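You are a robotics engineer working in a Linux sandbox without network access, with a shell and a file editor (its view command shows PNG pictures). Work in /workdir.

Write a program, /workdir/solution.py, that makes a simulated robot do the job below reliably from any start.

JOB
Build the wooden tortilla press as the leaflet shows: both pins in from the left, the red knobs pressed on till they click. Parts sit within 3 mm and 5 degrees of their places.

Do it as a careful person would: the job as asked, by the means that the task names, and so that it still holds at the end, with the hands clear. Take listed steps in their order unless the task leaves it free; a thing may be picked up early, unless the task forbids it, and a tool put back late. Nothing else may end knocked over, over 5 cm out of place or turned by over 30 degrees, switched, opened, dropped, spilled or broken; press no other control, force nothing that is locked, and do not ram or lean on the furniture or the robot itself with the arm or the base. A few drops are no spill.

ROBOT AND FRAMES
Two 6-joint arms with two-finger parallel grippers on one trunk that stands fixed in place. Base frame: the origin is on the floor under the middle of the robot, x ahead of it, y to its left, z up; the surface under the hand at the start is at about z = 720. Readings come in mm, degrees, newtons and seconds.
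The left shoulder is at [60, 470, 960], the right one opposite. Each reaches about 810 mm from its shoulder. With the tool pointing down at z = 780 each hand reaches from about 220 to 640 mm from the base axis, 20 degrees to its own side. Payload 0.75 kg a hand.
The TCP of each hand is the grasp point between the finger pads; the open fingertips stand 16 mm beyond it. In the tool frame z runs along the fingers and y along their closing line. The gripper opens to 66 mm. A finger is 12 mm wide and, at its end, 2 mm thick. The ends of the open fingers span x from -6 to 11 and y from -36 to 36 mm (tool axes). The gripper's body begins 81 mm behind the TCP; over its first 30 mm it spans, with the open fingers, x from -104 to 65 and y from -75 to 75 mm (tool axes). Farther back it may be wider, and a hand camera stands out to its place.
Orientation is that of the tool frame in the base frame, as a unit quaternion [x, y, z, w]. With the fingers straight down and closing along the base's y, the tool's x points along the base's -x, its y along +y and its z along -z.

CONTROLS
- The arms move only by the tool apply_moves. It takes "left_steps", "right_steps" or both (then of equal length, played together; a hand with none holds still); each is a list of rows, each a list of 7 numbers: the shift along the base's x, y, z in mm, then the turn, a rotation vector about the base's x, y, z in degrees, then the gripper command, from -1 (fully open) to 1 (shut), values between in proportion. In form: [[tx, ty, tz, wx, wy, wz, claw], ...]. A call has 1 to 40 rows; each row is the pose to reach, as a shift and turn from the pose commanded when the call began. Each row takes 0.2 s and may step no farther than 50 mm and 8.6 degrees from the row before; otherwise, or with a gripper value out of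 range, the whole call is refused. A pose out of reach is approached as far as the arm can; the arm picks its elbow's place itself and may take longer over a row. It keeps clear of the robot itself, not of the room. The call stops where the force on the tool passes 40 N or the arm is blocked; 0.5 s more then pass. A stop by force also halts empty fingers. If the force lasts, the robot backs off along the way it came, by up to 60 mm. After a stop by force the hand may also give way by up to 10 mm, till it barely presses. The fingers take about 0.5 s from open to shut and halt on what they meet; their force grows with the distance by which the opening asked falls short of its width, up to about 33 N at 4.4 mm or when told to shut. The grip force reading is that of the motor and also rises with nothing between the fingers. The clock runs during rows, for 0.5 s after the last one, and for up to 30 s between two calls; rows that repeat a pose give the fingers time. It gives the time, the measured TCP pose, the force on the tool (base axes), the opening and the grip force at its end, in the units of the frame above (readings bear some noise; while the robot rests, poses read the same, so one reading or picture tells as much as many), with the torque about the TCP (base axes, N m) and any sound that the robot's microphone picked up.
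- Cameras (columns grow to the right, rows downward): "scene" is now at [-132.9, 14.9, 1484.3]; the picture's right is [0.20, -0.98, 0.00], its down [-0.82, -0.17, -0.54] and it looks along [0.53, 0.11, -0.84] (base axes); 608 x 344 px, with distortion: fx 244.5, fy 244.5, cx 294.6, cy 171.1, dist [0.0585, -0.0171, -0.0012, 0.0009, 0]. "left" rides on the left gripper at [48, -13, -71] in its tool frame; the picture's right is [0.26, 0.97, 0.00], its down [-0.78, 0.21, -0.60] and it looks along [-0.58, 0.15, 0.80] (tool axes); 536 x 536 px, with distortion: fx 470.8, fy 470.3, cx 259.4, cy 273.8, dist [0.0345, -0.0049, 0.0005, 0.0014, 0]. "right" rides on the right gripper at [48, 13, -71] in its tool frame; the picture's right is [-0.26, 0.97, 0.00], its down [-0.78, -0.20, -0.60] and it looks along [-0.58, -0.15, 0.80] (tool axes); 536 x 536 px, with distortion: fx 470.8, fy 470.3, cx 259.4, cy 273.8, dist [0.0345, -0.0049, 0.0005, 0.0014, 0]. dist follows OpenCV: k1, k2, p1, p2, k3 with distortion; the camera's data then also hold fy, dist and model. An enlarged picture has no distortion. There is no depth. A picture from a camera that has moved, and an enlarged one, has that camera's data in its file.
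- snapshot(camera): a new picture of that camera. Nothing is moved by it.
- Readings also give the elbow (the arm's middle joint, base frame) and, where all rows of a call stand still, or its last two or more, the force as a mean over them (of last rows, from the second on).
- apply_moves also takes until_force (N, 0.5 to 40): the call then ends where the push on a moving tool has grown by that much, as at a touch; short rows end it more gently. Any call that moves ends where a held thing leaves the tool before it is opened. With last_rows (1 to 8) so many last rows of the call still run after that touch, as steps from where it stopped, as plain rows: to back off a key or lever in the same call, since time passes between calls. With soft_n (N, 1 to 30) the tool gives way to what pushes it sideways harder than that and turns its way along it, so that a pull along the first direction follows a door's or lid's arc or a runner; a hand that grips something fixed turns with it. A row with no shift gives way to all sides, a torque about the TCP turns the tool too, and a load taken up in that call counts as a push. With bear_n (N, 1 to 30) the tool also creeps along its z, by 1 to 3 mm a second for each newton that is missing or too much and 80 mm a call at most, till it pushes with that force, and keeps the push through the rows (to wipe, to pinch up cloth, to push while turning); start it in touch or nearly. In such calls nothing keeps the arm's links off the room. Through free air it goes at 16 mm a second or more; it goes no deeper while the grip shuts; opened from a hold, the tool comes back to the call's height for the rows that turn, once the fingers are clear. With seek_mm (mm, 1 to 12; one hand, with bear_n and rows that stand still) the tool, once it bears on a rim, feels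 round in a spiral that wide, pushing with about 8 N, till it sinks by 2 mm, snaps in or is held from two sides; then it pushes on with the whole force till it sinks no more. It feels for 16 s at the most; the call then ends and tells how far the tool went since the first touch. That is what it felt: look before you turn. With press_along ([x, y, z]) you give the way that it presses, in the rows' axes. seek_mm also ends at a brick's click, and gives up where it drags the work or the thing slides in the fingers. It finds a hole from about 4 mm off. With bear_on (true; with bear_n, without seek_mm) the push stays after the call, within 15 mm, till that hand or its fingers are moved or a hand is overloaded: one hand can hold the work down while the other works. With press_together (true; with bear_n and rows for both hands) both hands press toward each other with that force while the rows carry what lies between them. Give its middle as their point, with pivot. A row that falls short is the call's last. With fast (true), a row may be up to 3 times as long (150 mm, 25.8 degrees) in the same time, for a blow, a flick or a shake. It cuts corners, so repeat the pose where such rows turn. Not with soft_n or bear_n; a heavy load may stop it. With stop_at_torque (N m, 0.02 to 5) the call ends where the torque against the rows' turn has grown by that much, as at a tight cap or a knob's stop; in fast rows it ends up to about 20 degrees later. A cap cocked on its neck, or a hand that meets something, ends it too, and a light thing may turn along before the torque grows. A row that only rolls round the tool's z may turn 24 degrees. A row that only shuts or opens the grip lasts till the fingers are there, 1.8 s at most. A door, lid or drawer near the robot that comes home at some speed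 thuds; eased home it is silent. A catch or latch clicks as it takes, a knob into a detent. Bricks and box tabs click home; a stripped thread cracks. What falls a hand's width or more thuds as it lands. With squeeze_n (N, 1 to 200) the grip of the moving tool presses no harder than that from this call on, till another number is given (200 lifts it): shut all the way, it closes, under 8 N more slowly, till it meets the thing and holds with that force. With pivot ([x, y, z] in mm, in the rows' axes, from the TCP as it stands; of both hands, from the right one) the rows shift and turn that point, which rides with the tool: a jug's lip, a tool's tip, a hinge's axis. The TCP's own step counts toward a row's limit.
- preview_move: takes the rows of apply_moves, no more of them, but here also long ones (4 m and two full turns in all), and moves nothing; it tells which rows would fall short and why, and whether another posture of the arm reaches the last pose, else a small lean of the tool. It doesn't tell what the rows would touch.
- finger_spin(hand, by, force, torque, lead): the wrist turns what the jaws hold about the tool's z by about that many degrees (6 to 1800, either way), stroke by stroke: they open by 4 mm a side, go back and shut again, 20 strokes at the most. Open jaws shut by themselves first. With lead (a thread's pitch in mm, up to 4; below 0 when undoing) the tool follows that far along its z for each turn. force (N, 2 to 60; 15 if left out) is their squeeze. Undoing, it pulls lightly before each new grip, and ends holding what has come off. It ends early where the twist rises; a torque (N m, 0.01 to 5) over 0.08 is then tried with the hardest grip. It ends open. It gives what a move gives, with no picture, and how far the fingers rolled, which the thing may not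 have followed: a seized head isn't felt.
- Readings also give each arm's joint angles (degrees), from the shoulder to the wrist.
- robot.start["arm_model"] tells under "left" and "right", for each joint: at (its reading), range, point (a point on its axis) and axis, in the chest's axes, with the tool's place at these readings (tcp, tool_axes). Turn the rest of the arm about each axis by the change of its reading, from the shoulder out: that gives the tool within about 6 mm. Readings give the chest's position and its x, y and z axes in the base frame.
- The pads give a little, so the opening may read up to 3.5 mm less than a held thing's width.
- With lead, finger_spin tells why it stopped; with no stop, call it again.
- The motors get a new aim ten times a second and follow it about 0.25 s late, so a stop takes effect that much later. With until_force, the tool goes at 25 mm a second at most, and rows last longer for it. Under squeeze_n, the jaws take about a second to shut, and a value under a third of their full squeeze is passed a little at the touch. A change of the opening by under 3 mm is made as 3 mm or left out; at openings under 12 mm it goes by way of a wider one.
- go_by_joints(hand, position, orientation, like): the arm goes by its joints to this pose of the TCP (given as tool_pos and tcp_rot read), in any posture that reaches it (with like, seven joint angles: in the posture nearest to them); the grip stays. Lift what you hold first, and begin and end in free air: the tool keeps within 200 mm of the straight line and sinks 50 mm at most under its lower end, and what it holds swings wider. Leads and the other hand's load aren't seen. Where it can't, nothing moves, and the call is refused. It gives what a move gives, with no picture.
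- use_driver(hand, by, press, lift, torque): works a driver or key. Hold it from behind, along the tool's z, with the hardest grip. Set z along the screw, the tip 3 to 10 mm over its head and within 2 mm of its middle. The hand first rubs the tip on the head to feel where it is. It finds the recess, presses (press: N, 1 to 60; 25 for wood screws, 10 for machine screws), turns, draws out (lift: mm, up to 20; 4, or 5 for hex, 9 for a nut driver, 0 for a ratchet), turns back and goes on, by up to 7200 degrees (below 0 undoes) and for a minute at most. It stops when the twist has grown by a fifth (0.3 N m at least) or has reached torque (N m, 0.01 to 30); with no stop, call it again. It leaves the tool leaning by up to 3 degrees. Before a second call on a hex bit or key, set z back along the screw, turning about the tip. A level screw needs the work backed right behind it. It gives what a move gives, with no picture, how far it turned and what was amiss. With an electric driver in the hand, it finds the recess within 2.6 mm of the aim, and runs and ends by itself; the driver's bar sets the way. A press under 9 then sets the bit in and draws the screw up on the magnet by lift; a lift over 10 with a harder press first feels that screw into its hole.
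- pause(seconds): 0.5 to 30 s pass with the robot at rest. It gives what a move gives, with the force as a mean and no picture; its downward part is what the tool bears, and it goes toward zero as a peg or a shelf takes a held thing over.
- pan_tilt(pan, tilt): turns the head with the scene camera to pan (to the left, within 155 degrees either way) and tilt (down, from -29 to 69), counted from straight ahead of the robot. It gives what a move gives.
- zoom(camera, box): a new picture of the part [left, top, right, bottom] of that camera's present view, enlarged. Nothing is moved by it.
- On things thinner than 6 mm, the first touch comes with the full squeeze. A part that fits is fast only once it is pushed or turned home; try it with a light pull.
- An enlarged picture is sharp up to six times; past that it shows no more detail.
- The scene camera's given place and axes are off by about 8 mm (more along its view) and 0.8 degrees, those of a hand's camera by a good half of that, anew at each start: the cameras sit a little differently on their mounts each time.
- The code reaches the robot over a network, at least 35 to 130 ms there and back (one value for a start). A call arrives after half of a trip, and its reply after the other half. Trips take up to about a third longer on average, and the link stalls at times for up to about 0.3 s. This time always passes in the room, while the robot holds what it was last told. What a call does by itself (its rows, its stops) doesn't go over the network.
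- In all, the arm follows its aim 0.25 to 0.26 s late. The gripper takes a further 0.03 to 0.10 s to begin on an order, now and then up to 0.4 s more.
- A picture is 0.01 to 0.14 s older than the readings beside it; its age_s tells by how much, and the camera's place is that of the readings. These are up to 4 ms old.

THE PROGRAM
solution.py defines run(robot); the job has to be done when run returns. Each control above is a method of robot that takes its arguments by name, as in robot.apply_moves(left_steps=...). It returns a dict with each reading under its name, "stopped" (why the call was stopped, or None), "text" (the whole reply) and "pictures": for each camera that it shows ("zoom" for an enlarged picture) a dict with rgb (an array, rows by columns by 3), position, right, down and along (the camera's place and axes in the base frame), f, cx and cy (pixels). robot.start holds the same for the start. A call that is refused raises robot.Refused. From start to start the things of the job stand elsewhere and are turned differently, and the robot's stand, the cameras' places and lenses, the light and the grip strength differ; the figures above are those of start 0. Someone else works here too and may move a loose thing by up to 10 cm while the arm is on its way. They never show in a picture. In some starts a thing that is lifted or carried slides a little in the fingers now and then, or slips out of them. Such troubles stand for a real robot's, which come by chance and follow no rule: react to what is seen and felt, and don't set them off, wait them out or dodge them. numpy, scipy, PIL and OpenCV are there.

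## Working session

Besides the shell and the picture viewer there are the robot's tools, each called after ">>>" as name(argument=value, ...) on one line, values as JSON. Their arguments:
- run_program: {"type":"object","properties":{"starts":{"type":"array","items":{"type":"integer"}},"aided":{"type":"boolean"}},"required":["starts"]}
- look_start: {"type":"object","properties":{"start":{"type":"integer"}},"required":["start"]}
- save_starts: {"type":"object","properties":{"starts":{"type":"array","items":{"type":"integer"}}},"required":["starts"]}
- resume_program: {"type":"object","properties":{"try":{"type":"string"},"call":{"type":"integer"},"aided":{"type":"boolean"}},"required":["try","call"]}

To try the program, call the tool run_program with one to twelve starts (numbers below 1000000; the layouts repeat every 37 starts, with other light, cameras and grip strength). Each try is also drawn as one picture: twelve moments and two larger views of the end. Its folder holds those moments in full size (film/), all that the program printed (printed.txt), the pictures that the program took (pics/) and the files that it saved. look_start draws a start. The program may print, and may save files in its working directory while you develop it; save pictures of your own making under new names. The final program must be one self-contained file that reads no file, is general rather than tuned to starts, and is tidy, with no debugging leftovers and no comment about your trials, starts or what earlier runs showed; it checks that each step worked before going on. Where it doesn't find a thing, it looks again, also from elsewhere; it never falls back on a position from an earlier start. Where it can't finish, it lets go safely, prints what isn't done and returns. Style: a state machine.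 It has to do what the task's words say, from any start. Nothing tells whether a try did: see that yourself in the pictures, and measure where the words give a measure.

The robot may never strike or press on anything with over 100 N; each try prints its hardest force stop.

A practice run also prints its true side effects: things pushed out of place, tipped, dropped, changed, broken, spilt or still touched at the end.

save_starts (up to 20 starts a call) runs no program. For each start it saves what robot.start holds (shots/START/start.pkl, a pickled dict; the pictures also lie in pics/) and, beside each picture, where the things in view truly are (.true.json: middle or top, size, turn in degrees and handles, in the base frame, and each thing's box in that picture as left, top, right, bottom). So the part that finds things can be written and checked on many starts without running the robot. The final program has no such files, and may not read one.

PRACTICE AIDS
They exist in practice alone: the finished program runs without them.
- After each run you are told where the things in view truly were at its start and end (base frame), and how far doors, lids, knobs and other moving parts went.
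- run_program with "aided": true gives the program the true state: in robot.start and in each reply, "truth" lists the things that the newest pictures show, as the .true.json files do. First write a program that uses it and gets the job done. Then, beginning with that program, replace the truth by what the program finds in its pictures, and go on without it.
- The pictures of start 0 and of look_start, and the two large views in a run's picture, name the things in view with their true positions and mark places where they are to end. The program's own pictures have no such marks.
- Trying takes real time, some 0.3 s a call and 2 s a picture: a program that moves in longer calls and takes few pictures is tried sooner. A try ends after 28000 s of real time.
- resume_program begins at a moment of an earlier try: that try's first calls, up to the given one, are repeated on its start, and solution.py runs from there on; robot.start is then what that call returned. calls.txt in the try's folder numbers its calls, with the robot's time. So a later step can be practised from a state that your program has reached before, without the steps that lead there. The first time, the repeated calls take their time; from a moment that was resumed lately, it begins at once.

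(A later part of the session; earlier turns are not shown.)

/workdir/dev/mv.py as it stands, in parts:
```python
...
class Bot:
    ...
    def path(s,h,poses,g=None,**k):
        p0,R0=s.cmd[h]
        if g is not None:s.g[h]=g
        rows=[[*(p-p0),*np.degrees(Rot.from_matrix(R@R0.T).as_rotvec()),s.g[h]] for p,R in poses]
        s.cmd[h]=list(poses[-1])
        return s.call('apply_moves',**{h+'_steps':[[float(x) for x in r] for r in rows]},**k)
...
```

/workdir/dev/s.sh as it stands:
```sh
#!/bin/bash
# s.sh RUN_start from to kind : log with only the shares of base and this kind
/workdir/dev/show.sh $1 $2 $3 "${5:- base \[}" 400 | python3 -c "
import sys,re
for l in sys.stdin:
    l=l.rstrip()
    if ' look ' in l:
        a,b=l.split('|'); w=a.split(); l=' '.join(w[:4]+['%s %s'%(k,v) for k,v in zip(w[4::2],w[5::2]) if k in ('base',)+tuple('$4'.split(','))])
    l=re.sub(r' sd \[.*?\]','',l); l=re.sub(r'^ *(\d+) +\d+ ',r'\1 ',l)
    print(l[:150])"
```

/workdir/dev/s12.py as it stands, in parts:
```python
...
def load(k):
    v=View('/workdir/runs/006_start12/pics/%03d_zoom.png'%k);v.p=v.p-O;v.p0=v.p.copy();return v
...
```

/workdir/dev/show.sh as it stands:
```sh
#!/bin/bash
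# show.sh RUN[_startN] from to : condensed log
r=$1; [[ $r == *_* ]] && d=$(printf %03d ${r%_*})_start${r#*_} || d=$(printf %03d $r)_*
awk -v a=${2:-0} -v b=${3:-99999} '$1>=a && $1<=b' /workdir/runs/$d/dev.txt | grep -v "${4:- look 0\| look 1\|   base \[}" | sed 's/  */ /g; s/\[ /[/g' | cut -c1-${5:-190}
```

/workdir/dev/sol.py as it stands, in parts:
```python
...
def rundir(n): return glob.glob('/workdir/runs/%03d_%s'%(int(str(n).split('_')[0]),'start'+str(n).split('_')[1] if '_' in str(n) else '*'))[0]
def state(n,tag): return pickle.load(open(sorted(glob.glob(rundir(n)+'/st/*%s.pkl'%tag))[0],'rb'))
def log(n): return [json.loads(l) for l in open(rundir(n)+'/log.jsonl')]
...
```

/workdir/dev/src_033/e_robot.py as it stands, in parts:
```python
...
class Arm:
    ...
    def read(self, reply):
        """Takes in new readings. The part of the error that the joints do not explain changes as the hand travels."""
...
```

View /workdir/runs/029_start10/film.png

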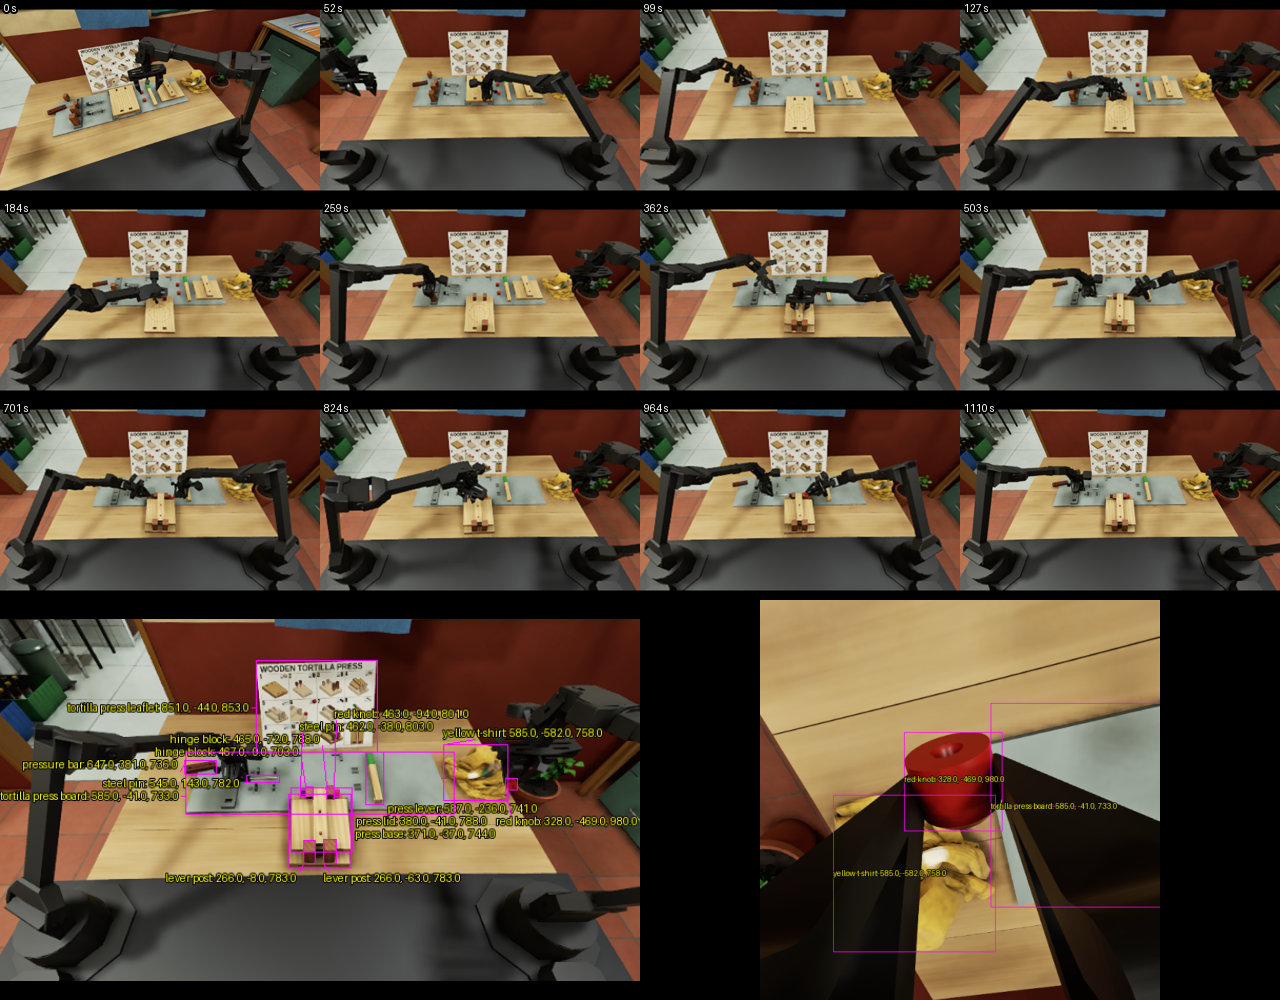

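>>> run_program(starts=[45,53,78,79,44], aided=true)

```text
start 45: the program ran to its end; ended at 1830 s after 1178 calls; force stops 0; side effects: none; picture: runs/034_start45/film.png
truly, at the start (base frame, mm): hinge block middle [731.0, 300.0, 749.0], turned 24.0 degrees; hinge block middle [619.0, 305.0, 758.0], turned -90.0 degrees; lever post middle [551.0, 305.0, 776.0], turned -90.0 degrees; lever post middle [485.0, 223.0, 776.0], turned 137.0 degrees; press lid middle [585.0, -320.0, 753.0], turned -90.0 degrees; pressure bar middle [698.0, 377.0, 736.0], turned 57.0 degrees; press lever middle [586.0, -185.0, 741.0], turned -90.0 degrees; steel pin middle [625.0, 194.0, 745.0], turned 1.0 degrees; steel pin middle [545.0, 194.0, 745.0], turned 1.0 degrees; red knob middle [625.0, -126.0, 743.0], turned -91.0 degrees; red knob middle [545.0, -126.0, 743.0], turned -90.0 degrees; press base middle [585.0, 10.0, 743.0], turned -90.0 degrees; tortilla press board middle [585.0, 10.0, 733.0], turned -90.0 degrees
truly, at the end (base frame, mm): hinge block middle [687.0, 41.0, 772.0], turned -90.0 degrees; hinge block middle [688.0, -22.0, 772.0], turned -89.0 degrees; lever post middle [489.0, 41.0, 794.0], turned -90.0 degrees; lever post middle [489.0, -15.0, 804.0], turned 92.0 degrees; press lid middle [602.0, 7.0, 781.0], turned -89.0 degrees; pressure bar middle [576.0, 7.0, 802.0], turned 90.0 degrees; press lever middle [591.0, 18.0, 824.0], turned -89.0 degrees; steel pin middle [490.0, 21.0, 829.0], turned -150.0 degrees; steel pin middle [687.0, 12.0, 784.0], turned 0.0 degrees; red knob middle [493.0, -34.0, 838.0], turned -173.0 degrees; red knob middle [687.0, -44.0, 784.0], turned 0.0 degrees; press base middle [588.0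, 9.0, 743.0], turned -90.0 degrees; tortilla press board middle [587.0, 9.0, 733.0], turned -90.0 degrees; yellow t-shirt middle [585.0, -532.0, 758.0], its own corners (two of the hem, then the upper outer ends) [[587.0, -605.0, 721.0], [577.0, -544.0, 721.0], [671.0, -477.0, 721.0], [505.0, -586.0, 721.0]], the middle of its top edge [587.0, -452.0, 732.0], 18% lying open; tortilla press leaflet middle [869.0, -72.0, 853.0], turned -88.0 degrees
true_up (lever knob): the bar is not where it was put

start 53: the program ran to its end; ended at 1430 s after 960 calls; force stops 0; side effects: none; picture: runs/034_start53/film.png
truly, at the start (base frame, mm): hinge block middle [474.0, 437.0, 758.0], turned -107.0 degrees; hinge block middle [569.0, 305.0, 758.0], turned -90.0 degrees; lever post middle [501.0, 305.0, 776.0], turned -90.0 degrees; lever post middle [435.0, 305.0, 776.0], turned -90.0 degrees; press lid middle [535.0, -320.0, 753.0], turned -90.0 degrees; pressure bar middle [618.0, 454.0, 734.0], turned 142.0 degrees; press lever middle [536.0, -185.0, 741.0], turned -90.0 degrees; steel pin middle [575.0, 194.0, 745.0], turned -1.0 degrees; steel pin middle [495.0, 194.0, 745.0], turned -1.0 degrees; red knob middle [575.0, -126.0, 743.0], turned -91.0 degrees; red knob middle [495.0, -126.0, 743.0], turned -90.0 degrees; press base middle [535.0, 10.0, 743.0], turned -90.0 degrees; tortilla press board middle [535.0, 10.0, 733.0], turned -90.0 degrees
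truly, at the end (base frame, mm): hinge block middle [639.0, -21.0, 772.0], turned -90.0 degrees; hinge block middle [638.0, 42.0, 772.0], turned -90.0 degrees; lever post middle [438.0, 37.0, 790.0], turned -90.0 degrees; lever post middle [439.0, -18.0, 790.0], turned -89.0 degrees; press lid middle [553.0, 10.0, 781.0], turned -90.0 degrees; pressure bar middle [528.0, 10.0, 802.0], turned 91.0 degrees; press lever middle [538.0, 11.0, 821.0], turned -89.0 degrees; steel pin middle [438.0, 12.0, 820.0], turned -180.0 degrees; steel pin middle [638.0, 13.0, 784.0], turned 0.0 degrees; red knob middle [438.0, -43.0, 820.0], turned -180.0 degrees; red knob middle [638.0, -42.0, 784.0], turned 0.0 degrees; yellow t-shirt middle [535.0, -532.0, 758.0], its own corners (two of the hem, then the upper outer ends) [[537.0, -605.0, 721.0], [527.0, -544.0, 721.0], [621.0, -477.0, 721.0], [455.0, -586.0, 721.0]], the middle of its top edge [537.0, -452.0, 732.0], 18% lying open
The tortilla press is built.

start 78: the program ran to its end; ended at 1578 s after 1046 calls; force stops 1, the hardest at 40 N; side effects: none; picture: runs/034_start78/film.png
truly, at the start (base frame, mm): hinge block middle [599.0, 404.0, 758.0], turned 162.0 degrees; hinge block middle [487.0, 223.0, 758.0], turned 122.0 degrees; lever post middle [551.0, 305.0, 776.0], turned -90.0 degrees; lever post middle [485.0, 305.0, 776.0], turned -90.0 degrees; press lid middle [586.0, -320.0, 753.0], turned -90.0 degrees; pressure bar middle [679.0, 388.0, 736.0], turned 142.0 degrees; press lever middle [586.0, -185.0, 741.0], turned -90.0 degrees; steel pin middle [625.0, 194.0, 745.0], turned -2.0 degrees; steel pin middle [545.0, 194.0, 745.0], turned -2.0 degrees; red knob middle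 [625.0, -125.0, 743.0], turned -94.0 degrees; red knob middle [545.0, -125.0, 743.0], turned -93.0 degrees; press base middle [585.0, 10.0, 743.0], turned -90.0 degrees; tortilla press board middle [585.0, 10.0, 733.0], turned -90.0 degrees
truly, at the end (base frame, mm): hinge block middle [686.0, -21.0, 772.0], turned 90.0 degrees; hinge block middle [686.0, 42.0, 772.0], turned -90.0 degrees; lever post middle [486.0, 37.0, 790.0], turned -88.0 degrees; lever post middle [486.0, -18.0, 790.0], turned -89.0 degrees; press lid middle [600.0, 9.0, 781.0], turned -90.0 degrees; pressure bar middle [575.0, 9.0, 802.0], turned 90.0 degrees; press lever middle [588.0, 11.0, 821.0], turned -90.0 degrees; steel pin middle [487.0, 13.0, 820.0], turned -179.0 degrees; steel pin middle [685.0, 13.0, 784.0], turned 0.0 degrees; red knob middle [487.0, -43.0, 820.0], turned -179.0 degrees; press base middle [586.0, 10.0, 743.0], turned -90.0 degrees; tortilla press board middle [585.0, 10.0, 733.0], turned -90.0 degrees; tortilla press leaflet middle [857.0, 45.0, 853.0], turned -96.0 degrees
pick (pressure bar): the left hand met something

start 79: the program ran to its end; ended at 1443 s after 922 calls; force stops 0; side effects: none; picture: runs/034_start79/film.png
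truly, at the start (base frame, mm): hinge block middle [724.0, 368.0, 731.0], turned 38.0 degrees; hinge block middle [569.0, 255.0, 758.0], turned -90.0 degrees; lever post middle [501.0, 255.0, 776.0], turned -90.0 degrees; lever post middle [435.0, 255.0, 776.0], turned -90.0 degrees; press lid middle [536.0, -370.0, 753.0], turned -90.0 degrees; pressure bar middle [506.0, 410.0, 732.0], turned -82.0 degrees; press lever middle [536.0, -235.0, 741.0], turned -90.0 degrees; steel pin middle [575.0, 144.0, 745.0], turned -1.0 degrees; steel pin middle [495.0, 144.0, 745.0], turned -1.0 degrees; red knob middle [575.0, -175.0, 743.0], turned -90.0 degrees; red knob middle [495.0, -175.0, 743.0], turned -90.0 degrees; press base middle [535.0, -40.0, 743.0], turned -90.0 degrees; tortilla press board middle [535.0, -40.0, 733.0], turned -90.0 degrees
truly, at the end (base frame, mm): hinge block middle [638.0, -8.0, 772.0], turned -90.0 degrees; hinge block middle [638.0, -71.0, 772.0], turned -90.0 degrees; lever post middle [438.0, -12.0, 790.0], turned -90.0 degrees; lever post middle [438.0, -67.0, 790.0], turned -90.0 degrees; press lid middle [553.0, -41.0, 781.0], turned -89.0 degrees; pressure bar middle [528.0, -41.0, 802.0], turned 90.0 degrees; press lever middle [539.0, -39.0, 821.0], turned -90.0 degrees; steel pin middle [438.0, -36.0, 820.0], turned -179.0 degrees; steel pin middle [638.0, -36.0, 784.0], turned 0.0 degrees; red knob middle [439.0, -91.0, 820.0], turned -179.0 degrees; red knob middle [638.0, -92.0, 784.0], turned 0.0 degrees; yellow t-shirt middle [535.0, -582.0, 758.0], its own corners (two of the hem, then the upper outer ends) [[537.0, -655.0, 721.0], [527.0, -594.0, 721.0], [621.0, -527.0, 721.0], [455.0, -636.0, 721.0]], the middle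 of its top edge [537.0, -502.0, 732.0], 18% lying open
Not done: left lever post

start 44: the program ran to its end; ended at 1322 s after 898 calls; force stops 0; side effects: none; picture: runs/034_start44/film.png
truly, at the start (base frame, mm): hinge block middle [660.0, 365.0, 758.0], turned -16.0 degrees; hinge block middle [569.0, 255.0, 758.0], turned -90.0 degrees; lever post middle [501.0, 255.0, 776.0], turned -90.0 degrees; lever post middle [435.0, 255.0, 776.0], turned -90.0 degrees; press lid middle [535.0, -370.0, 753.0], turned -90.0 degrees; pressure bar middle [488.0, 385.0, 736.0], turned 64.0 degrees; press lever middle [536.0, -235.0, 741.0], turned -90.0 degrees; steel pin middle [575.0, 144.0, 745.0], turned -2.0 degrees; steel pin middle [495.0, 144.0, 745.0], turned -2.0 degrees; red knob middle [575.0, -176.0, 743.0], turned -94.0 degrees; red knob middle [495.0, -176.0, 743.0], turned -93.0 degrees; press base middle [535.0, -40.0, 743.0], turned -90.0 degrees; tortilla press board middle [535.0, -40.0, 733.0], turned -90.0 degrees
truly, at the end (base frame, mm): hinge block middle [638.0, -10.0, 772.0], turned -90.0 degrees; hinge block middle [638.0, -73.0, 772.0], turned -90.0 degrees; lever post middle [438.0, -14.0, 790.0], turned -91.0 degrees; lever post middle [438.0, -69.0, 790.0], turned -90.0 degrees; press lid middle [552.0, -41.0, 781.0], turned -90.0 degrees; pressure bar middle [527.0, -41.0, 802.0], turned -90.0 degrees; press lever middle [539.0, -41.0, 821.0], turned -90.0 degrees; steel pin middle [438.0, -38.0, 820.0], turned 180.0 degrees; steel pin middle [638.0, -39.0, 784.0], turned 180.0 degrees; red knob middle [438.0, -94.0, 820.0], turned 180.0 degrees; red knob middle [637.0, -94.0, 784.0], turned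 0.0 degrees; yellow t-shirt middle [535.0, -582.0, 758.0], its own corners (two of the hem, then the upper outer ends) [[537.0, -655.0, 721.0], [527.0, -594.0, 721.0], [621.0, -527.0, 721.0], [455.0, -636.0, 721.0]], the middle of its top edge [537.0, -502.0, 732.0], 18% lying open
mate (hinge knob): the knob is not to be seen in the hand
The tortilla press is built.
```

```bash
cd /workdir; du -sh runs; grep -n "=====\|TROUBLE\|STOP\|SOUND" runs/034_start45/dev.txt | sed 's/  */ /g' | tail -45 | cut -c1-150
```

```text
2.8G	runs
141: 154 240 ===== pick left lever post 1 cpu 56
148: 165 261 ===== mate left lever post 1 cpu 59
176: 187 282 ===== next_step left lever post 1 cpu 63
179: 187 282 ===== pick lid 1 cpu 63
187: 199 309 ===== mate lid 1 cpu 67
244: 280 393 ===== next_step lid 1 cpu 80
247: 280 393 ===== pick hinge pin 1 cpu 80
255: 294 428 ===== mate hinge pin 1 cpu 90
304: 346 490 ===== next_step hinge pin 1 cpu 104
307: 346 490 ===== pick hinge knob 1 cpu 104
315: 354 513 ===== mate hinge knob 1 cpu 111
345: 392 552 SOUND heard: snap
350: 399 561 ===== next_step hinge knob 1 cpu 122
353: 399 561 ===== pick pressure bar 1 cpu 122
361: 409 586 ===== mate pressure bar 1 cpu 126
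388: 438 628 ===== next_step pressure bar 1 cpu 133
391: 438 628 ===== pick lever 1 cpu 133
399: 451 658 ===== mate lever 1 cpu 135
443: 507 730 ===== next_step lever 1 cpu 158
446: 507 730 ===== pick lever pin 1 cpu 158
454: 523 764 ===== mate lever pin 1 cpu 164
508: 585 841 ===== next_step lever pin 1 cpu 179
511: 585 841 ===== pick lever knob 1 cpu 179
519: 600 878 ===== mate lever knob 1 cpu 190
523: 602 878 ===== set_aside lever knob 1 cpu 191
538: 620 907 ===== next_step lever knob 1 cpu 199
541: 620 907 ===== pick lever knob 2 cpu 199
548: 628 933 ===== mate lever knob 2 cpu 211
578: 666 974 SOUND heard: snap
583: 673 983 ===== next_step lever knob 2 cpu 222
586: 673 983 ===== return_base lever knob 1 cpu 222
611: 713 1067 ===== return_base lever knob 2 cpu 239
652: 783 1187 ===== return_base lever knob 3 cpu 255
689: 841 1263 ===== return_base lever knob 4 cpu 264
708: 869 1324 ===== return_base lever knob 5 cpu 275
737: 917 1398 ===== return_base lever knob 6 cpu 281
768: 976 1492 ===== return_base lever knob 7 cpu 293
793:1009 1549 ===== return_base lever knob 8 cpu 301
825:1061 1634 ===== return_base lever knob 9 cpu 313
832:1067 1660 ===== true_up lever knob 1 cpu 314
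872:1093 1687 ===== true_up lever knob 2 cpu 322
920:1113 1720 TROUBLE the bar is not where it was put
921:1114 1726 ===== true_up lever knob 3 cpu 341
983:1146 1778 ===== true_up lever knob 4 cpu 367
1039:1178 1830 ===== true_up lever knob 5 cpu 392
```

```bash
cd /workdir; cat > dev/stash.sh <<'EOF'
#!/bin/bash
# moves the heavy look dumps and overlays out of /workdir
for d in /workdir/runs/*_start*; do n=$(basename $d); mkdir -p /tmp/heavy/$n/st
  ls $d/st/look* >/dev/null 2>&1 && mv $d/st/look* /tmp/heavy/$n/st/
  [ -d $d/ov ] && [ ! -L $d/ov ] && { rm -rf /tmp/heavy/$n/ov; mv $d/ov /tmp/heavy/$n/; }
  [ -d $d/pics ] && [ ! -L $d/pics ] && { rm -rf /tmp/heavy/$n/pics; mv $d/pics /tmp/heavy/$n/; }
done; du -sh /workdir
EOF
chmod +x dev/stash.sh; dev/stash.sh; du -sh runs/034_start45/*; 
python3 - <<'EOF'
s=open('/workdir/dev/sol.py').read()
s=s.replace("def state(n,tag): return pickle.load(open(sorted(glob.glob(rundir(n)+'/st/*%s.pkl'%tag))[0],'rb'))",
"def heavy(n): return '/tmp/heavy/'+os.path.basename(rundir(n))\ndef dumps(n,tag): return sorted(glob.glob(rundir(n)+'/st/*%s.pkl'%tag)+glob.glob(heavy(n)+'/st/*%s.pkl'%tag),key=os.path.basename)\ndef state(n,tag): return pickle.load(open(dumps(n,tag)[0],'rb'))")
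open('/workdir/dev/sol.py','w').write(s)
EOF
dev/show.sh 34_45 673 1067 " look 0\| look 1" 170 | grep -v "settle\|travel" | sed 's/ends //' 
```

```text
303M	/workdir
28K	runs/034_start45/calls.txt
120K	runs/034_start45/dev.txt
2.9M	runs/034_start45/film
1.4M	runs/034_start45/film.png
3.7M	runs/034_start45/log.jsonl
4.0K	runs/034_start45/printed.txt
144K	runs/034_start45/solution.py
11M	runs/034_start45/st
 673 983 ===== next_step lever knob 2 cpu 222
 673 983 placed lever knob [-99.5 -46.2 64.6] [0.8 0. -0.3] misfit [-0.2 0.2 0.9]
 673 983 truth-belief base [-1.6 0.6 -0.5] pin [-1.3 4.3 -1.5] knob [-1.7 2.8 -0.3]
 673 983 ===== return_base lever knob 1 cpu 222
 673 983 truth-belief base [-1.6 0.6 -0.5] block [-1.6 -0.8 -0.7] block [-1.9 -0.2 -0.3] post [-0.9 0.8 -0.2] post [-1.6 1.5 -1.3] lid [-1.7 -0.3 0.6] pin [-1.9 1.5 -1. ]
 677 993 base [-206.9 -1.4 29. ] [-0. -5.2 -0.1] [[-323.8, -1.3, -9.8], [-84.8, -1.5, 12.1]]
 682 1024 base [-206.9 -1.4 29.1] [-0.1 -5.2 -0. ] [[-323.9, -1.4, -9.7], [-84.9, -1.5, 12.1]]
 690 1033 base [-207. -1.5 29.1] [-0.1 -5.1 -0. ] [[-324.0, -1.5, -9.5], [-85.0, -1.6, 11.9]]
 693 1038 press 3 calls l miss [1.1 -0.8 1. ] F [-0.9 3.7 -0.3] r miss [1.2 0.5 2.4] F [5.3 10.3 -7. ]
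 698 1045 press 5 calls l miss [0.4 1.5 -0.1] F [-4.9 -4.3 -1.4] r miss [-3.8 0.6 0.3] F [-1.4 -0.9 -3.4]
 700 1045 base [-186.8 3.6 30.3] [0. -5.8 -1.2] [[-303.4, 6.2, -9.6], [-64.6, 1.1, 14.5]]
 703 1052 press 3 calls l miss [-0. 1.2 -1.2] F [-15.1 9.6 9.6] r miss [-3.8 -2.3 -1.6] F [-5.3 -6.7 3.4]
 705 1052 base [-150.2 9.4 33.3] [0. -7.2 -2.8] [[-265.6, 15.1, -9.5], [-27.8, 3.5, 20.6]]
 711 1062 press 6 calls l miss [0.9 1.7 -1. ] F [-9.8 4.2 11. ] r miss [-2.4 0.7 2.7] F [-6.4 -6. 5.7]
 713 1067 ===== return_base lever knob 2 cpu 239
 713 1067 truth-belief base [2.1 1.6 0.6] block [1.3 3.7 6.1] block [-1.1 4.2 7. ] post [-1.3 -0.7 -6.5] post [-2.3 -0. -6.5] lid [-0.5 2.1 1.8] pin [-0.5 5.5 6.1] knob [
 719 1088 base [-107.8 6.8 35.9] [-0.1 -0.2 -3.1] [[-227.5, 13.2, 7.5], [12.1, 0.4, 8.3]]
 726 1122 base [-107.4 6.9 35.8] [-0.1 -0.2 -3.1] [[-227.2, 13.3, 7.3], [12.5, 0.5, 8.2]]
 736 1133 base [-107.5 6.9 35.8] [-0.1 -0.2 -3. ] [[-227.2, 13.2, 7.4], [12.4, 0.5, 8.3]]
 739 1137 press 3 calls l miss [1.1 -1.7 0.4] F [-5. 8.6 5.3] r miss [-0.7 -1.1 0.7] F [-3.9 -8. 5.4]
 743 1143 press 4 calls l miss [0. -0.4 -1. ] F [-3.1 -1.8 4.5] r miss [-0.3 -1.5 -1. ] F [-10.4 -9.1 7.5]
 745 1143 base [-89.1 5.4 34.5] [0.4 3. -4.1] [[-210.1, 14.2, 12.9], [29.0, -2.9, 0.3]]
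 750 1151 press 5 calls l miss [-0.5 0.4 -0.3] F [-7.9 7.7 6.8] r miss [0.1 0.6 -0. ] F [-5.9 -6.3 6.5]
 752 1151 base [-68.9 3.6 33.7] [0.3 2.6 -4.7] [[-189.6, 13.6, 11.2], [49.3, -6.0, 0.2]]
 758 1159 press 6 calls l miss [-0.5 -0.4 -1.2] F [-7.5 6.4 6.4] r miss [0.1 -0.8 0.2] F [-10.1 -11.3 6. ]
 760 1159 base [-53.7 2.4 33. ] [0.3 2.4 -4.6] [[-174.4, 12.3, 10.0], [64.6, -7.0, 0.1]]
 765 1167 press 5 calls l miss [-0.4 -0.2 -1.2] F [-8.1 8.8 6.3] r miss [0.2 -0.6 -0.6] F [-10.2 -12.4 6.5]
 767 1167 base [-45.4 2.1 33. ] [0.3 2.3 -4.8] [[-166.0, 12.3, 9.8], [73.0, -7.8, 0.3]]
 773 1175 press 6 calls l miss [-4.7 -2.3 -2.1] F [-4.8 6.8 5.3] r miss [-1.8 -1.1 -2. ] F [-6.5 0. -8.7]
 775 1175 base [-37.2 2.4 32.7] [0.3 2.1 -3.9] [[-157.9, 10.7, 9.2], [81.4, -5.5, 0.3]]
 779 1181 press 4 calls l miss [-2.6 -0.3 -1.3] F [-5.6 7. 5.2] r miss [0.3 0.4 -0. ] F [1.9 13.9 -11.4]
 781 1181 base [-33.2 4.2 32.3] [0.3 2. -1.7] [[-154.0, 7.9, 8.6], [85.7, 0.8, 0.1]]
 783 1187 ===== return_base lever knob 3 cpu 255
 783 1187 truth-belief base [-1.5 0.5 0.3] block [-1.4 0.4 -0.4] block [-2.8 -1. 1. ] post [-1.5 0.2 -0.1] post [-1.8 -0.2 -0.3] lid [-2.1 -0.7 1.1] pin [-2.2 1.5 0.2] kn
 789 1211 base [-33.4 4.3 32.8] [0.4 2.1 -1.7] [[-154.3, 8.0, 9.1], [85.5, 1.0, 0.5]]
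 792 1218 base [-33.3 4.4 32.7] [0.4 2. -1.7] [[-154.2, 8.0, 9.0], [85.6, 1.1, 0.4]]
 804 1232 base [-33.4 4.4 32.8] [0.4 2.1 -1.7] [[-154.3, 8.1, 9.1], [85.5, 1.1, 0.5]]
 805 1234 press 1 calls l miss [1. -0.5 -1.4] F [-15.1 8.2 6.8]
 808 1234 base [-33.1 4.3 32.7] [0.4 2. -1.6] [[-154.0, 7.9, 9.0], [85.7, 1.0, 0.4]]
 813 1241 press 5 calls l miss [-2.4 -0.4 -4.3] F [-7.6 11.6 5.7]
 816 1241 base [-33.4 2.6 33. ] [0.4 2. -2.2] [[-154.2, 7.3, 9.4], [85.4, -1.8, 0.8]]
 823 1250 press 7 calls l miss [0.2 -0.3 -0.9] F [6.9 3.9 2.1]
 826 1250 base [-33.3 1.7 32.9] [0.4 2. -2.4] [[-154.1, 6.9, 9.2], [85.5, -3.1, 0.6]]
 829 1255 press 3 calls l miss [-1. -0.5 -0.5] F [-16.9 11.9 5.7]
 832 1255 base [-33.3 1.6 32.9] [0.3 2.1 -2.4] [[-154.1, 6.8, 9.3], [85.5, -3.4, 0.6]]
 833 1257 press 1 calls l miss [-1.4 -0.2 -2.2] F [-10.1 6.8 4.8]
 836 1257 base [-33.6 1.5 33.4] [0.4 2.1 -2.5] [[-154.4, 6.8, 9.7], [85.2, -3.5, 1.1]]
 837 1260 press 1 calls l miss [-0.5 -0.3 -0.3] F [-12.4 6.9 5.7]
 840 1260 base [-33.5 1.4 33.2] [0.4 2.1 -2.5] [[-154.3, 6.8, 9.6], [85.3, -3.6, 0.9]]
 841 1263 ===== return_base lever knob 4 cpu 264
 841 1263 truth-belief base [-1.2 -0.3 -0.6] block [-0.6 -0.1 -1.1] block [-1.9 -0.4 -0.6] post [-0.8 -0. -1.1] post [-0.8 -0.3 -1.2] lid [-1.6 -0.2 0.4] pin [-0.8 1.3 -1
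 844 1268 base [-33.5 1.4 33.2] [0.4 2.1 -2.5] [[-154.3, 6.8, 9.6], [85.3, -3.6, 0.9]]
 851 1301 base [-33.2 1.4 33.1] [0.4 2.1 -2.5] [[-154.0, 6.8, 9.5], [85.6, -3.6, 0.8]]
 860 1311 base [-33.2 1.4 33.1] [0.4 2.1 -2.5] [[-154.0, 6.8, 9.5], [85.6, -3.5, 0.8]]
 861 1313 press 1 calls l miss [0.7 1.5 1.4] F [-8. 11.8 8.6] r miss [-0.3 1.4 0.5] F [-5.3 -7.8 8.1]
 865 1318 press 4 calls l miss [-0.1 -2.5 3.5] F [-5.5 1.6 -5.9] r miss [-0.1 0.5 1. ] F [-4.9 -2.5 -3.1]
 867 1318 base [-24.7 1.1 32.6] [0.3 2. -3.5] [[-145.3, 8.5, 8.9], [94.1, -6.0, 0.4]]
 869 1324 ===== return_base lever knob 5 cpu 275
 869 1324 truth-belief base [-1.2 0. 0.1] block [-0.9 -0.2 -0.7] block [-2.3 -0.4 -0.1] post [-1.2 -0.5 -0.5] post [-1.1 0.2 -0.4] lid [-1.4 -0.7 -0. ] pin [-0.7 1. -1. ]
 875 1353 base [-24.6 0.9 33. ] [0.3 2. -3.4] [[-145.3, 8.3, 9.2], [94.1, -6.1, 0.8]]
 878 1360 base [-24.7 0.9 33.1] [0.3 2. -3.4] [[-145.4, 8.3, 9.3], [94.0, -6.1, 0.8]]
 882 1364 base [-24.7 0.9 33.1] [0.3 2. -3.4] [[-145.4, 8.3, 9.4], [94.0, -6.1, 0.9]]
 883 1366 press 1 calls r miss [1.3 -0.8 1. ] F [-12.8 -6.5 7. ]
 886 1366 base [-24.7 1. 33. ] [0.2 2. -3.4] [[-145.4, 8.3, 9.3], [94.1, -6.1, 0.8]]
 889 1371 press 3 calls r miss [2.8 0.1 5.1] F [7.9 -3.5 -6.9]
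 892 1371 base [-24.2 4.6 33.2] [0.3 2. -2.5] [[-145.0, 10.0, 9.4], [94.6, -0.4, 1.0]]
 901 1382 press 9 calls r miss [0.1 0.5 0.8] F [2.8 -7.3 -2.6]
 904 1382 base [-24.2 5. 33.3] [0.3 2. -2.6] [[-145.0, 10.6, 9.5], [94.6, -0.3, 1.1]]
 913 1394 press 9 calls r miss [-0.5 1. 0.4] F [-8.5 -14.1 2.1]
 916 1394 base [-24.2 5.2 33.2] [0.3 2. -2.7] [[-145.0, 11.1, 9.5], [94.6, -0.3, 1.0]]
 917 1398 ===== return_base lever knob 6 cpu 281
 917 1398 truth-belief base [-0.7 0.3 -0.5] block [-1.2 -0.2 -0.8] block [-1.4 -0.5 -0.6] post [-0.7 -0.9 -1.1] post [-0. -0.3 -1.1] lid [-0.9 -0.6 -0.5] pin [-1.4 1. -1.
 920 1403 base [-24.1 5.2 33.1] [0.3 2. -2.8] [[-144.9, 11.1, 9.4], [94.7, -0.4, 0.9]]
 927 1435 base [-23.8 5.2 32.9] [0.3 2. -2.7] [[-144.6, 11.1, 9.2], [95.0, -0.3, 0.8]]
 941 1451 base [-23.8 5.2 32.9] [0.3 2. -2.7] [[-144.6, 11.1, 9.1], [95.0, -0.3, 0.7]]
 942 1453 press 1 calls l miss [0.6 -0.6 0.6] F [-4.5 8.2 5.6] r miss [0.6 -0. -1.1] F [-6.1 -7.9 7.2]
 947 1460 press 5 calls l miss [-0.4 1.1 -1.2] F [-3.1 7.2 6.8] r miss [3. -1. 0.3] F [-17.2 -10.5 3.2]
 949 1460 base [-22.7 4.9 32.5] [0.3 2. -2.6] [[-143.5, 10.6, 8.7], [96.1, -0.4, 0.4]]
 955 1468 press 6 calls l miss [-1.3 -0.2 0.3] F [-4.5 3.1 5.3] r miss [1.3 0.7 1. ] F [-11.5 -5.7 -4.6]
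 957 1468 base [-19.9 4.3 32.3] [0.3 1.9 -2.3] [[-140.6, 9.4, 8.4], [99.0, -0.4, 0.3]]
 963 1476 press 6 calls l miss [-0.3 -0.5 -1.2] F [-0.8 -0.6 -1.8] r miss [0.1 1.3 0.2] F [-2. 2.8 -3.6]
 965 1476 base [-17.5 4.3 32.5] [0.2 2. -2.4] [[-138.3, 9.4, 8.7], [101.3, -0.5, 0.3]]
 972 1486 press 7 calls l miss [0.9 0.5 0.5] F [-4.5 -4.9 -4. ] r miss [-2.2 -0. -2.7] F [-3.4 -4.6 5.3]
 974 1486 base [-12.8 4.7 32.2] [0.3 1.9 -3.2] [[-133.4, 11.7, 8.2], [106.0, -1.9, 0.3]]
 976 1492 ===== return_base lever knob 7 cpu 293
 976 1492 truth-belief base [-1.7 -0.5 0.4] block [-1.9 -0.9 -0.1] block [-2.7 -1.1 0.1] post [-0.3 -0.4 -1.2] post [-1.3 0. -1. ] lid [-2. -0. 0.4] pin [-1.4 1.4 -0.7] k
 982 1517 base [-13. 5. 32.5] [0.3 1.9 -3.3] [[-133.6, 12.1, 8.5], [105.8, -1.7, 0.5]]
 985 1526 base [-12.9 5. 32.5] [0.3 1.9 -3.3] [[-133.5, 12.1, 8.5], [106.0, -1.7, 0.5]]
 990 1531 base [-13. 5. 32.6] [0.3 1.9 -3.3] [[-133.7, 12.1, 8.6], [105.8, -1.7, 0.6]]
 991 1533 press 1 calls l miss [-1.9 -0.2 -1.3] F [-14.8 10. 7.1]
 994 1533 base [-13.2 5. 32.7] [0.3 1.9 -3.3] [[-133.9, 12.0, 8.7], [105.6, -1.7, 0.7]]
 997 1538 press 3 calls l miss [-0.5 1.7 -2.3] F [-13.8 14.2 5.9]
1000 1538 base [-15.4 1. 32.2] [0.3 1.9 -1.3] [[-136.2, 4.0, 8.2], [103.6, -1.6, 0.2]]
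1005 1545 press 5 calls l miss [-2.2 1. -1.9] F [-16.6 17.2 7.4]
1008 1545 base [-16.9 -1.2 31.9] [-0. 1.9 -0.3] [[-137.8, -0.6, 7.9], [102.1, -1.9, -0.1]]
1009 1549 ===== return_base lever knob 8 cpu 301
1009 1549 truth-belief base [-1.5 0. -0.2] block [-1.4 -0.9 0.2] block [-2. -1. 0.7] post [-0.3 -1.1 -1.2] post [-0.4 -0.6 -0.7] lid [-1.9 -0.4 0.7] pin [-2.3 0.6 -0.3] k
1012 1554 base [-17.1 -1.3 31.9] [-0. 1.9 -0.3] [[-138.0, -0.8, 7.9], [101.9, -1.9, -0.0]]
1019 1587 base [-16.8 -1.3 31.9] [-0.1 1.9 -0.3] [[-137.7, -0.8, 7.9], [102.2, -1.9, -0.0]]
1029 1598 base [-17. -1.2 32. ] [0. 1.8 -0.2] [[-137.8, -0.8, 7.8], [102.0, -1.5, 0.2]]
1032 1603 press 3 calls l miss [1.2 1.6 0.1] F [-0.2 -0.5 5.9] r miss [0.3 -1.3 2.2] F [-3.9 -7.1 8.2]
1036 1608 press 4 calls l miss [-0.3 1.7 -3. ] F [-2.9 -0.2 5.6] r miss [-0.1 -0.2 -0. ] F [-3. 4.1 -2.8]
1038 1608 base [-10.5 -1.4 31.7] [0. 1.9 -0.1] [[-131.4, -1.2, 7.6], [108.5, -1.6, -0.2]]
1043 1616 press 5 calls l miss [-1.1 2.4 -3.7] F [-12.3 10.8 8.4] r miss [-1. 0.9 0. ] F [-2.6 1.5 -2.5]
1045 1616 base [-3.1 -1.1 31.6] [-0. 1.8 0. ] [[-124.0, -1.2, 7.4], [115.9, -1.1, -0.2]]
1049 1621 press 4 calls l miss [0.2 1.3 -1.1] F [-2.6 -1.7 4.9] r miss [0.2 -0.9 0.3] F [-9. -6.6 0.4]
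1051 1621 base [-1. -1.1 31.6] [-0. 1.8 -0. ] [[-121.8, -1.1, 7.3], [118.1, -1.1, -0.1]]
1057 1629 press 6 calls l miss [-0.1 1.6 -3. ] F [-9.9 10.1 7.5] r miss [-0. 0.7 2.4] F [-3.6 1.9 -3.4]
1059 1629 base [0.9 -0.8 27.7] [-0.2 -0.1 0.1] [[-119.0, -1.0, -0.6], [121.0, -0.7, 0.0]]
1061 1634 ===== return_base lever knob 9 cpu 313
1061 1634 truth-belief base [-1.3 -0.4 -0.1] block [-1.4 -1.1 -0.5] block [-1.6 -0.8 0.2] post [-0.2 -0.7 -1.8] post [-0.1 -0.5 -1.2] lid [-1.4 -1. 0.3] pin [-1.5 0.8 -0.
1067 1660 base [0.9 -0.8 27.7] [-0.1 -0.2 0. ] [[-119.0, -0.9, -0.6], [121.0, -0.7, 0.0]]
1067 1660 ===== true_up lever knob 1 cpu 314
1067 1660 placed right hinge block [100.2 -30.6 0. ] [0.6 -0.8 1.3] misfit [0. 1.1 1.6]
1067 1660 placed left hinge block [100.5 32. -0.4] [0.5 -0.8 0.4] misfit [-0.4 1. 1. ]
1067 1660 placed right lever post [-100.9 -27.7 2. ] [0. -0.4 -0.9] misfit [2. 0.9 0.9]
1067 1660 placed left lever post [-100.9 27.1 1.7] [0.1 -0.4 0.3] misfit [1.7 0.9 0.5]
1067 1660 placed lid [14.2 -0.7 0.2] [0.1 -0.1 0.5] misfit [0.4 1.8 0.5]
1067 1660 placed hinge pin [99.3 43.2 27.5] [0. 0. 0.] misfit [0.7 0.7 0. ]
1067 1660 placed hinge knob [99.5 -42.8 26.8] [1. 0. 2.4] misfit [-1.2 0.7 2.6]
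1067 1660 placed pressure bar [-12. -1.2 45.3] [1.9 0. 0.3] misfit [-0. 1.1 1.9]
1067 1660 placed lever [0.6 -3.3 64.4] [-0.3 0.1 -1.6] misfit [-1.6 1. 1.7]
1067 1660 placed lever pin [-101.3 42.7 65.1] [-0.3 -0. 0.4] misfit [0.2 0.6 0.5]
1067 1660 placed lever knob [-100.3 -43.3 64.7] [0. -0. 1.2] misfit [-1.2 1. 1.2]
```

```bash
cd /workdir; dev/s.sh 34_45 1067 1180 lever,post,bar,pin " base \[\|placed" | grep -v "settle" | head -90
```

```text
1067 look 1067_207 base 0.91 lever 0.83 post 0.92 post 0.83 bar 0.98 pin 0.79 pin 0.85
1067 ===== true_up lever knob 1 cpu 314
1068 look 1068_208
1069 look 1069_209 base 0.91 lever 0.83 post 0.92 post 0.84 bar 0.99 pin 0.81 pin 0.85
1070 look 1070_210
1071 look 1071_211 base 0.91 lever 0.82 post 0.98 post 0.83 bar 0.98 pin 0.80 pin 0.85
1072 travel r [588.7 -15.8 855.3] miss 13.1 1.2 q [30. 56. 56. 62. 42. -23.]
1074 look 1074_212 base 0.91 lever 0.84 post 0.92 post 0.90 bar 0.93 pin 0.80 pin 0.78
1078 look 1078_213 base 0.91 lever 0.87 post 0.91 post 0.89 bar 0.94 pin 0.83 pin 0.85
1079 press 1 calls r miss [-0. 0.5 1.9] F [-19.7 -11.9 5. ]
1080 look 1080_214
1082 look 1082_215 base 0.91 lever 0.89 post 0.96 post 0.84 bar 0.96 pin 0.80 pin 0.72
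1085 press 3 calls r miss [1.2 -0.4 1.3] F [-19.7 -11.2 5. ]
1086 look 1086_216
1088 look 1088_217 base 0.71 lever 0.29 post 0.85 post 0.65 bar 0.56 pin 0.23 pin 0.93
1088 look 1088_218 base 0.72 lever 0.31 post 0.91 post 0.79 bar 0.58 pin 0.47 pin 0.94
1088 look 1088_219 base 0.72 lever 0.34 post 0.93 post 0.80 bar 0.57 pin 0.48 pin 0.93
1089 press 1 calls r miss [0.1 0.5 2. ] F [-18.3 -11.3 5.5]
1090 look 1090_220
1092 look 1092_221 base 0.73 lever 0.47 post 0.92 post 0.77 bar 0.41 pin 0.36 pin 0.93
1092 look 1092_222 base 0.72 lever 0.47 post 0.93 post 0.78 bar 0.40 pin 0.38 pin 0.84
1092 look 1092_223 base 0.72 lever 0.46 post 0.93 post 0.77 bar 0.41 pin 0.41 pin 0.82
1093 ===== true_up lever knob 2 cpu 322
1094 travel r [324.7 -468.8 980.6] miss 7.4 1.4 q [1. -17. 121. -1. 75. 1.]
1095 look 1095_224
1096 look 1096_225 base 0.77 lever 0.51 post 0.91 post 0.87 bar 0.59 pin 0.38 pin 0.87
1096 look 1096_226 base 0.76 lever 0.46 post 0.92 post 0.87 bar 0.66 pin 0.36 pin 0.86
1096 look 1096_227 base 0.79 lever 0.47 post 0.92 post 0.86 bar 0.67 pin 0.24 pin 0.86
1097 look 1097_228
1098 look 1098_229 base 0.76 lever 0.43 post 0.93 post 0.83 bar 0.71 pin 0.39 pin 0.87
1098 look 1098_230 base 0.77 lever 0.45 post 0.93 post 0.83 bar 0.71 pin 0.49 pin 0.87
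1098 look 1098_231 base 0.76 lever 0.45 post 0.93 post 0.83 bar 0.71 pin 0.40 pin 0.82
1099 travel l [489.4 89.7 868.6] miss 6.2 0.6 q [26. 38. 87. 70. 53. -23.]
1101 look 1101_232 base 0.66 lever 0.44 post 0.59 post 0.61 bar 0.60 pin 0.33 pin 0.87
1101 look 1101_233 base 0.64 lever 0.36 post 0.53 post 0.59 bar 0.70 pin 0.35 pin 0.86
1101 look 1101_234 base 0.68 lever 0.39 post 0.54 post 0.76 bar 0.67 pin 0.44 pin 0.86
1101 look 1101_235 base 0.69 lever 0.33 post 0.91 post 0.59 bar 0.66 pin 0.53 pin 0.87
1101 look 1101_236 base 0.67 lever 0.31 post 0.89 post 0.57 bar 0.73 pin 0.47 pin 0.83
1101 look 1101_237 base 0.68 lever 0.31 post 0.90 post 0.57 bar 0.73 pin 0.48 pin 0.84
1104 look 1104_238 base 0.72 lever 0.41 post 0.85 post 0.72 bar 0.61 pin 0.44 pin 0.85
1104 look 1104_239 base 0.75 lever 0.57 post 0.88 post 0.70 bar 0.60 pin 0.40 pin 0.85
1104 look 1104_240 base 0.75 lever 0.56 post 0.90 post 0.68 bar 0.59 pin 0.42 pin 0.86
1105 press 1 calls l miss [0.7 -0.2 1.5] F [-15.8 8.1 5.5]
1106 look 1106_241
1108 look 1108_242 base 0.73 lever 0.52 post 0.89 post 0.65 bar 0.64 pin 0.48 pin 0.84
1108 look 1108_243 base 0.73 lever 0.51 post 0.89 post 0.56 bar 0.65 pin 0.38 pin 0.80
1108 look 1108_244 base 0.73 lever 0.52 post 0.88 post 0.59 bar 0.63 pin 0.40 pin 0.81
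1110 press 2 calls l miss [-1.3 0.8 0.5] F [-9.4 4.7 -0.9]
1111 look 1111_245
1113 look 1113_246 base 0.70 lever 0.47 post 0.87 post 0.66 bar 0.35 pin 0.56 pin 0.85
1113 look 1113_247 base 0.72 lever 0.48 post 0.90 post 0.81 bar 0.35 pin 0.39 pin 0.82
1113 look 1113_248 base 0.73 lever 0.49 post 0.89 post 0.81 bar 0.35 pin 0.37 pin 0.83
1113 ! look_at_base the bar is not where it was put
1113 TROUBLE the bar is not where it was put
1114 ===== true_up lever knob 3 cpu 341
1115 travel l [327.5 470.4 979.1] miss 5.1 1.0 q [1. -16. 119. -3. 76. -1.]
1116 look 1116_249
1117 look 1117_250 base 0.77 lever 0.53 post 0.80 post 0.80 pin 0.57 pin 0.81
1117 look 1117_251 base 0.77 lever 0.59 post 0.84 post 0.80 pin 0.60 pin 0.80
1117 look 1117_252 base 0.79 lever 0.62 post 0.86 post 0.78 pin 0.61 pin 0.80
1118 look 1118_253
1119 look 1119_254 base 0.79 lever 0.56 post 0.91 post 0.75 pin 0.62 pin 0.80
1119 look 1119_255 base 0.80 lever 0.58 post 0.91 post 0.76 pin 0.61 pin 0.81
1119 look 1119_256 base 0.79 lever 0.56 post 0.92 post 0.77 pin 0.60 pin 0.80
1120 travel l [491.6 86.7 867.4] miss 7.3 0.6 q [26. 39. 86. 70. 53. -23.]
1122 look 1122_257 base 0.72 lever 0.48 post 0.83 post 0.65 pin 0.46 pin 0.81
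1122 look 1122_258 base 0.67 lever 0.49 post 0.74 post 0.51 pin 0.46 pin 0.80
1122 look 1122_259 base 0.68 lever 0.54 post 0.71 post 0.54 pin 0.52 pin 0.80
1122 look 1122_260 base 0.72 lever 0.52 post 0.84 post 0.64 pin 0.46 pin 0.81
1122 look 1122_261 base 0.72 lever 0.51 post 0.84 post 0.63 pin 0.47 pin 0.80
1122 look 1122_262 base 0.72 lever 0.51 post 0.84 post 0.65 pin 0.46 pin 0.80
1126 look 1126_263 base 0.74 lever 0.61 post 0.83 post 0.66 pin 0.40 pin 0.82
1126 look 1126_264 base 0.75 lever 0.61 post 0.84 post 0.68 pin 0.44 pin 0.81
1126 look 1126_265 base 0.74 lever 0.60 post 0.84 post 0.70 pin 0.44 pin 0.81
1127 press 1 calls l miss [-0.1 0.1 1. ] F [-6.6 4.3 -2.1]
1128 look 1128_266
1130 look 1130_267 base 0.74 lever 0.55 post 0.87 post 0.68 pin 0.47 pin 0.83
1130 look 1130_268 base 0.74 lever 0.54 post 0.88 post 0.66 pin 0.49 pin 0.81
1130 look 1130_269 base 0.75 lever 0.57 post 0.88 post 0.69 pin 0.50 pin 0.80
1133 press 3 calls l miss [-0.1 0.8 -0. ] F [-14.7 9.9 5.2]
1134 look 1134_270
1136 look 1136_271 base 0.67 lever 0.50 post 0.91 post 0.37 pin 0.54 pin 0.44
1136 look 1136_272 base 0.70 lever 0.50 post 0.89 post 0.34 pin 0.53 pin 0.70
1136 look 1136_273 base 0.69 lever 0.50 post 0.89 post 0.42 pin 0.60 pin 0.70
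1136 look 1136_274 base 0.74 lever 0.49 post 0.88 post 0.75 pin 0.47 pin 0.80
1136 look 1136_275 base 0.71 lever 0.52 post 0.76 post 0.72 pin 0.50 pin 0.81
1136 look 1136_276 base 0.46 lever 0.67 post 0.54 post 0.31 pin 0.51 pin 0.33
1138 press 2 calls l miss [-0.7 0.3 -0.6] F [-4. 5.2 0.6]
1139 look 1139_277
1141 look 1141_278 base 0.71 lever 0.57 post 0.85 post 0.70 pin 0.61 pin 0.54
```

```bash
cd /workdir; python3 - <<'EOF'
import cv2,numpy as np
d='/tmp/heavy/034_start45/ov/'
ims=[cv2.imread(d+n+'.jpg') for n in ('1082_215','1088_217')]
print([i.shape for i in ims])
cv2.imwrite('/tmp/m.png',np.vstack(ims))
EOF
python3 - <<'EOF'
import json,numpy as np
np.set_printoptions(precision=1,suppress=True,linewidth=170)
for l in open('/workdir/runs/034_start45/log.jsonl'):
    d=json.loads(l)
    if 1075<=d['n']<=1092 and d['name']=='apply_moves':
        T=np.array(d['arms']['right']['true']); print(d['n'],d['args'],(T@[2.5,0,16,1])[:3],T[:3,2].round(2).tolist(),d['right_contact_force'],np.array(d['arms']['right']['q']),np.array(d['arms']['right']['cmd'])-d['arms']['right']['q'])
EOF
```

```text
[(536, 1144, 3), (536, 1144, 3)]
1075 {'right_steps': 7} [590.4 -13.7 825.2] [0.22, 0.82, -0.53] [-9.2, -6.1, 4.9] [ 30.3  59.1  55.4  67.3  40.4 -30.2] [ 0.2 -0.6 -0.3  0.5 -0.4 -0. ]
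1076 {'right_steps': 3} [590.1 -12.9 824.3] [0.22, 0.82, -0.53] [-8.4, -5.0, 4.6] [ 30.4  59.2  55.4  67.3  40.2 -30.4] [ 0.2 -0.3 -0.6 -0.1  0.1  0.2]
1079 {'right_steps': 4} [589.7  -7.2 821.7] [0.22, 0.82, -0.53] [-19.7, -11.9, 5.0] [ 30.8  60.3  53.8  66.8  40.2 -28. ] [ 0.1 -0.6 -0.2  0.4 -0.1 -0.3]
1083 {'right_steps': 3} [588.8  -5.9 819.8] [0.22, 0.82, -0.53] [-20.0, -11.4, 6.0] [ 31.   60.6  53.5  66.6  40.2 -28. ] [ 0.2 -0.4 -0.7  0.1 -0.1  0. ]
1084 {'right_steps': 3} [589.   -5.7 820.3] [0.21, 0.82, -0.53] [-20.5, -11.3, 6.1] [ 31.   60.6  53.3  66.3  40.3 -27.8] [ 0.2 -0.5 -0.6  0.2 -0.1 -0.2]
1085 {'right_steps': 3} [588.5  -4.6 820.4] [0.21, 0.82, -0.54] [-19.7, -11.2, 5.0] [ 31.1  60.7  53.   65.7  40.4 -27.4] [ 0.2 -0.5 -0.4  0.6 -0.  -0.4]
1089 {'right_steps': 3} [588.3  -1.8 818.7] [0.21, 0.82, -0.54] [-18.3, -11.3, 5.5] [ 31.4  61.3  51.9  65.   40.5 -26.9] [ 0.2 -0.7 -0.1  0.6 -0.2 -0.5]
```

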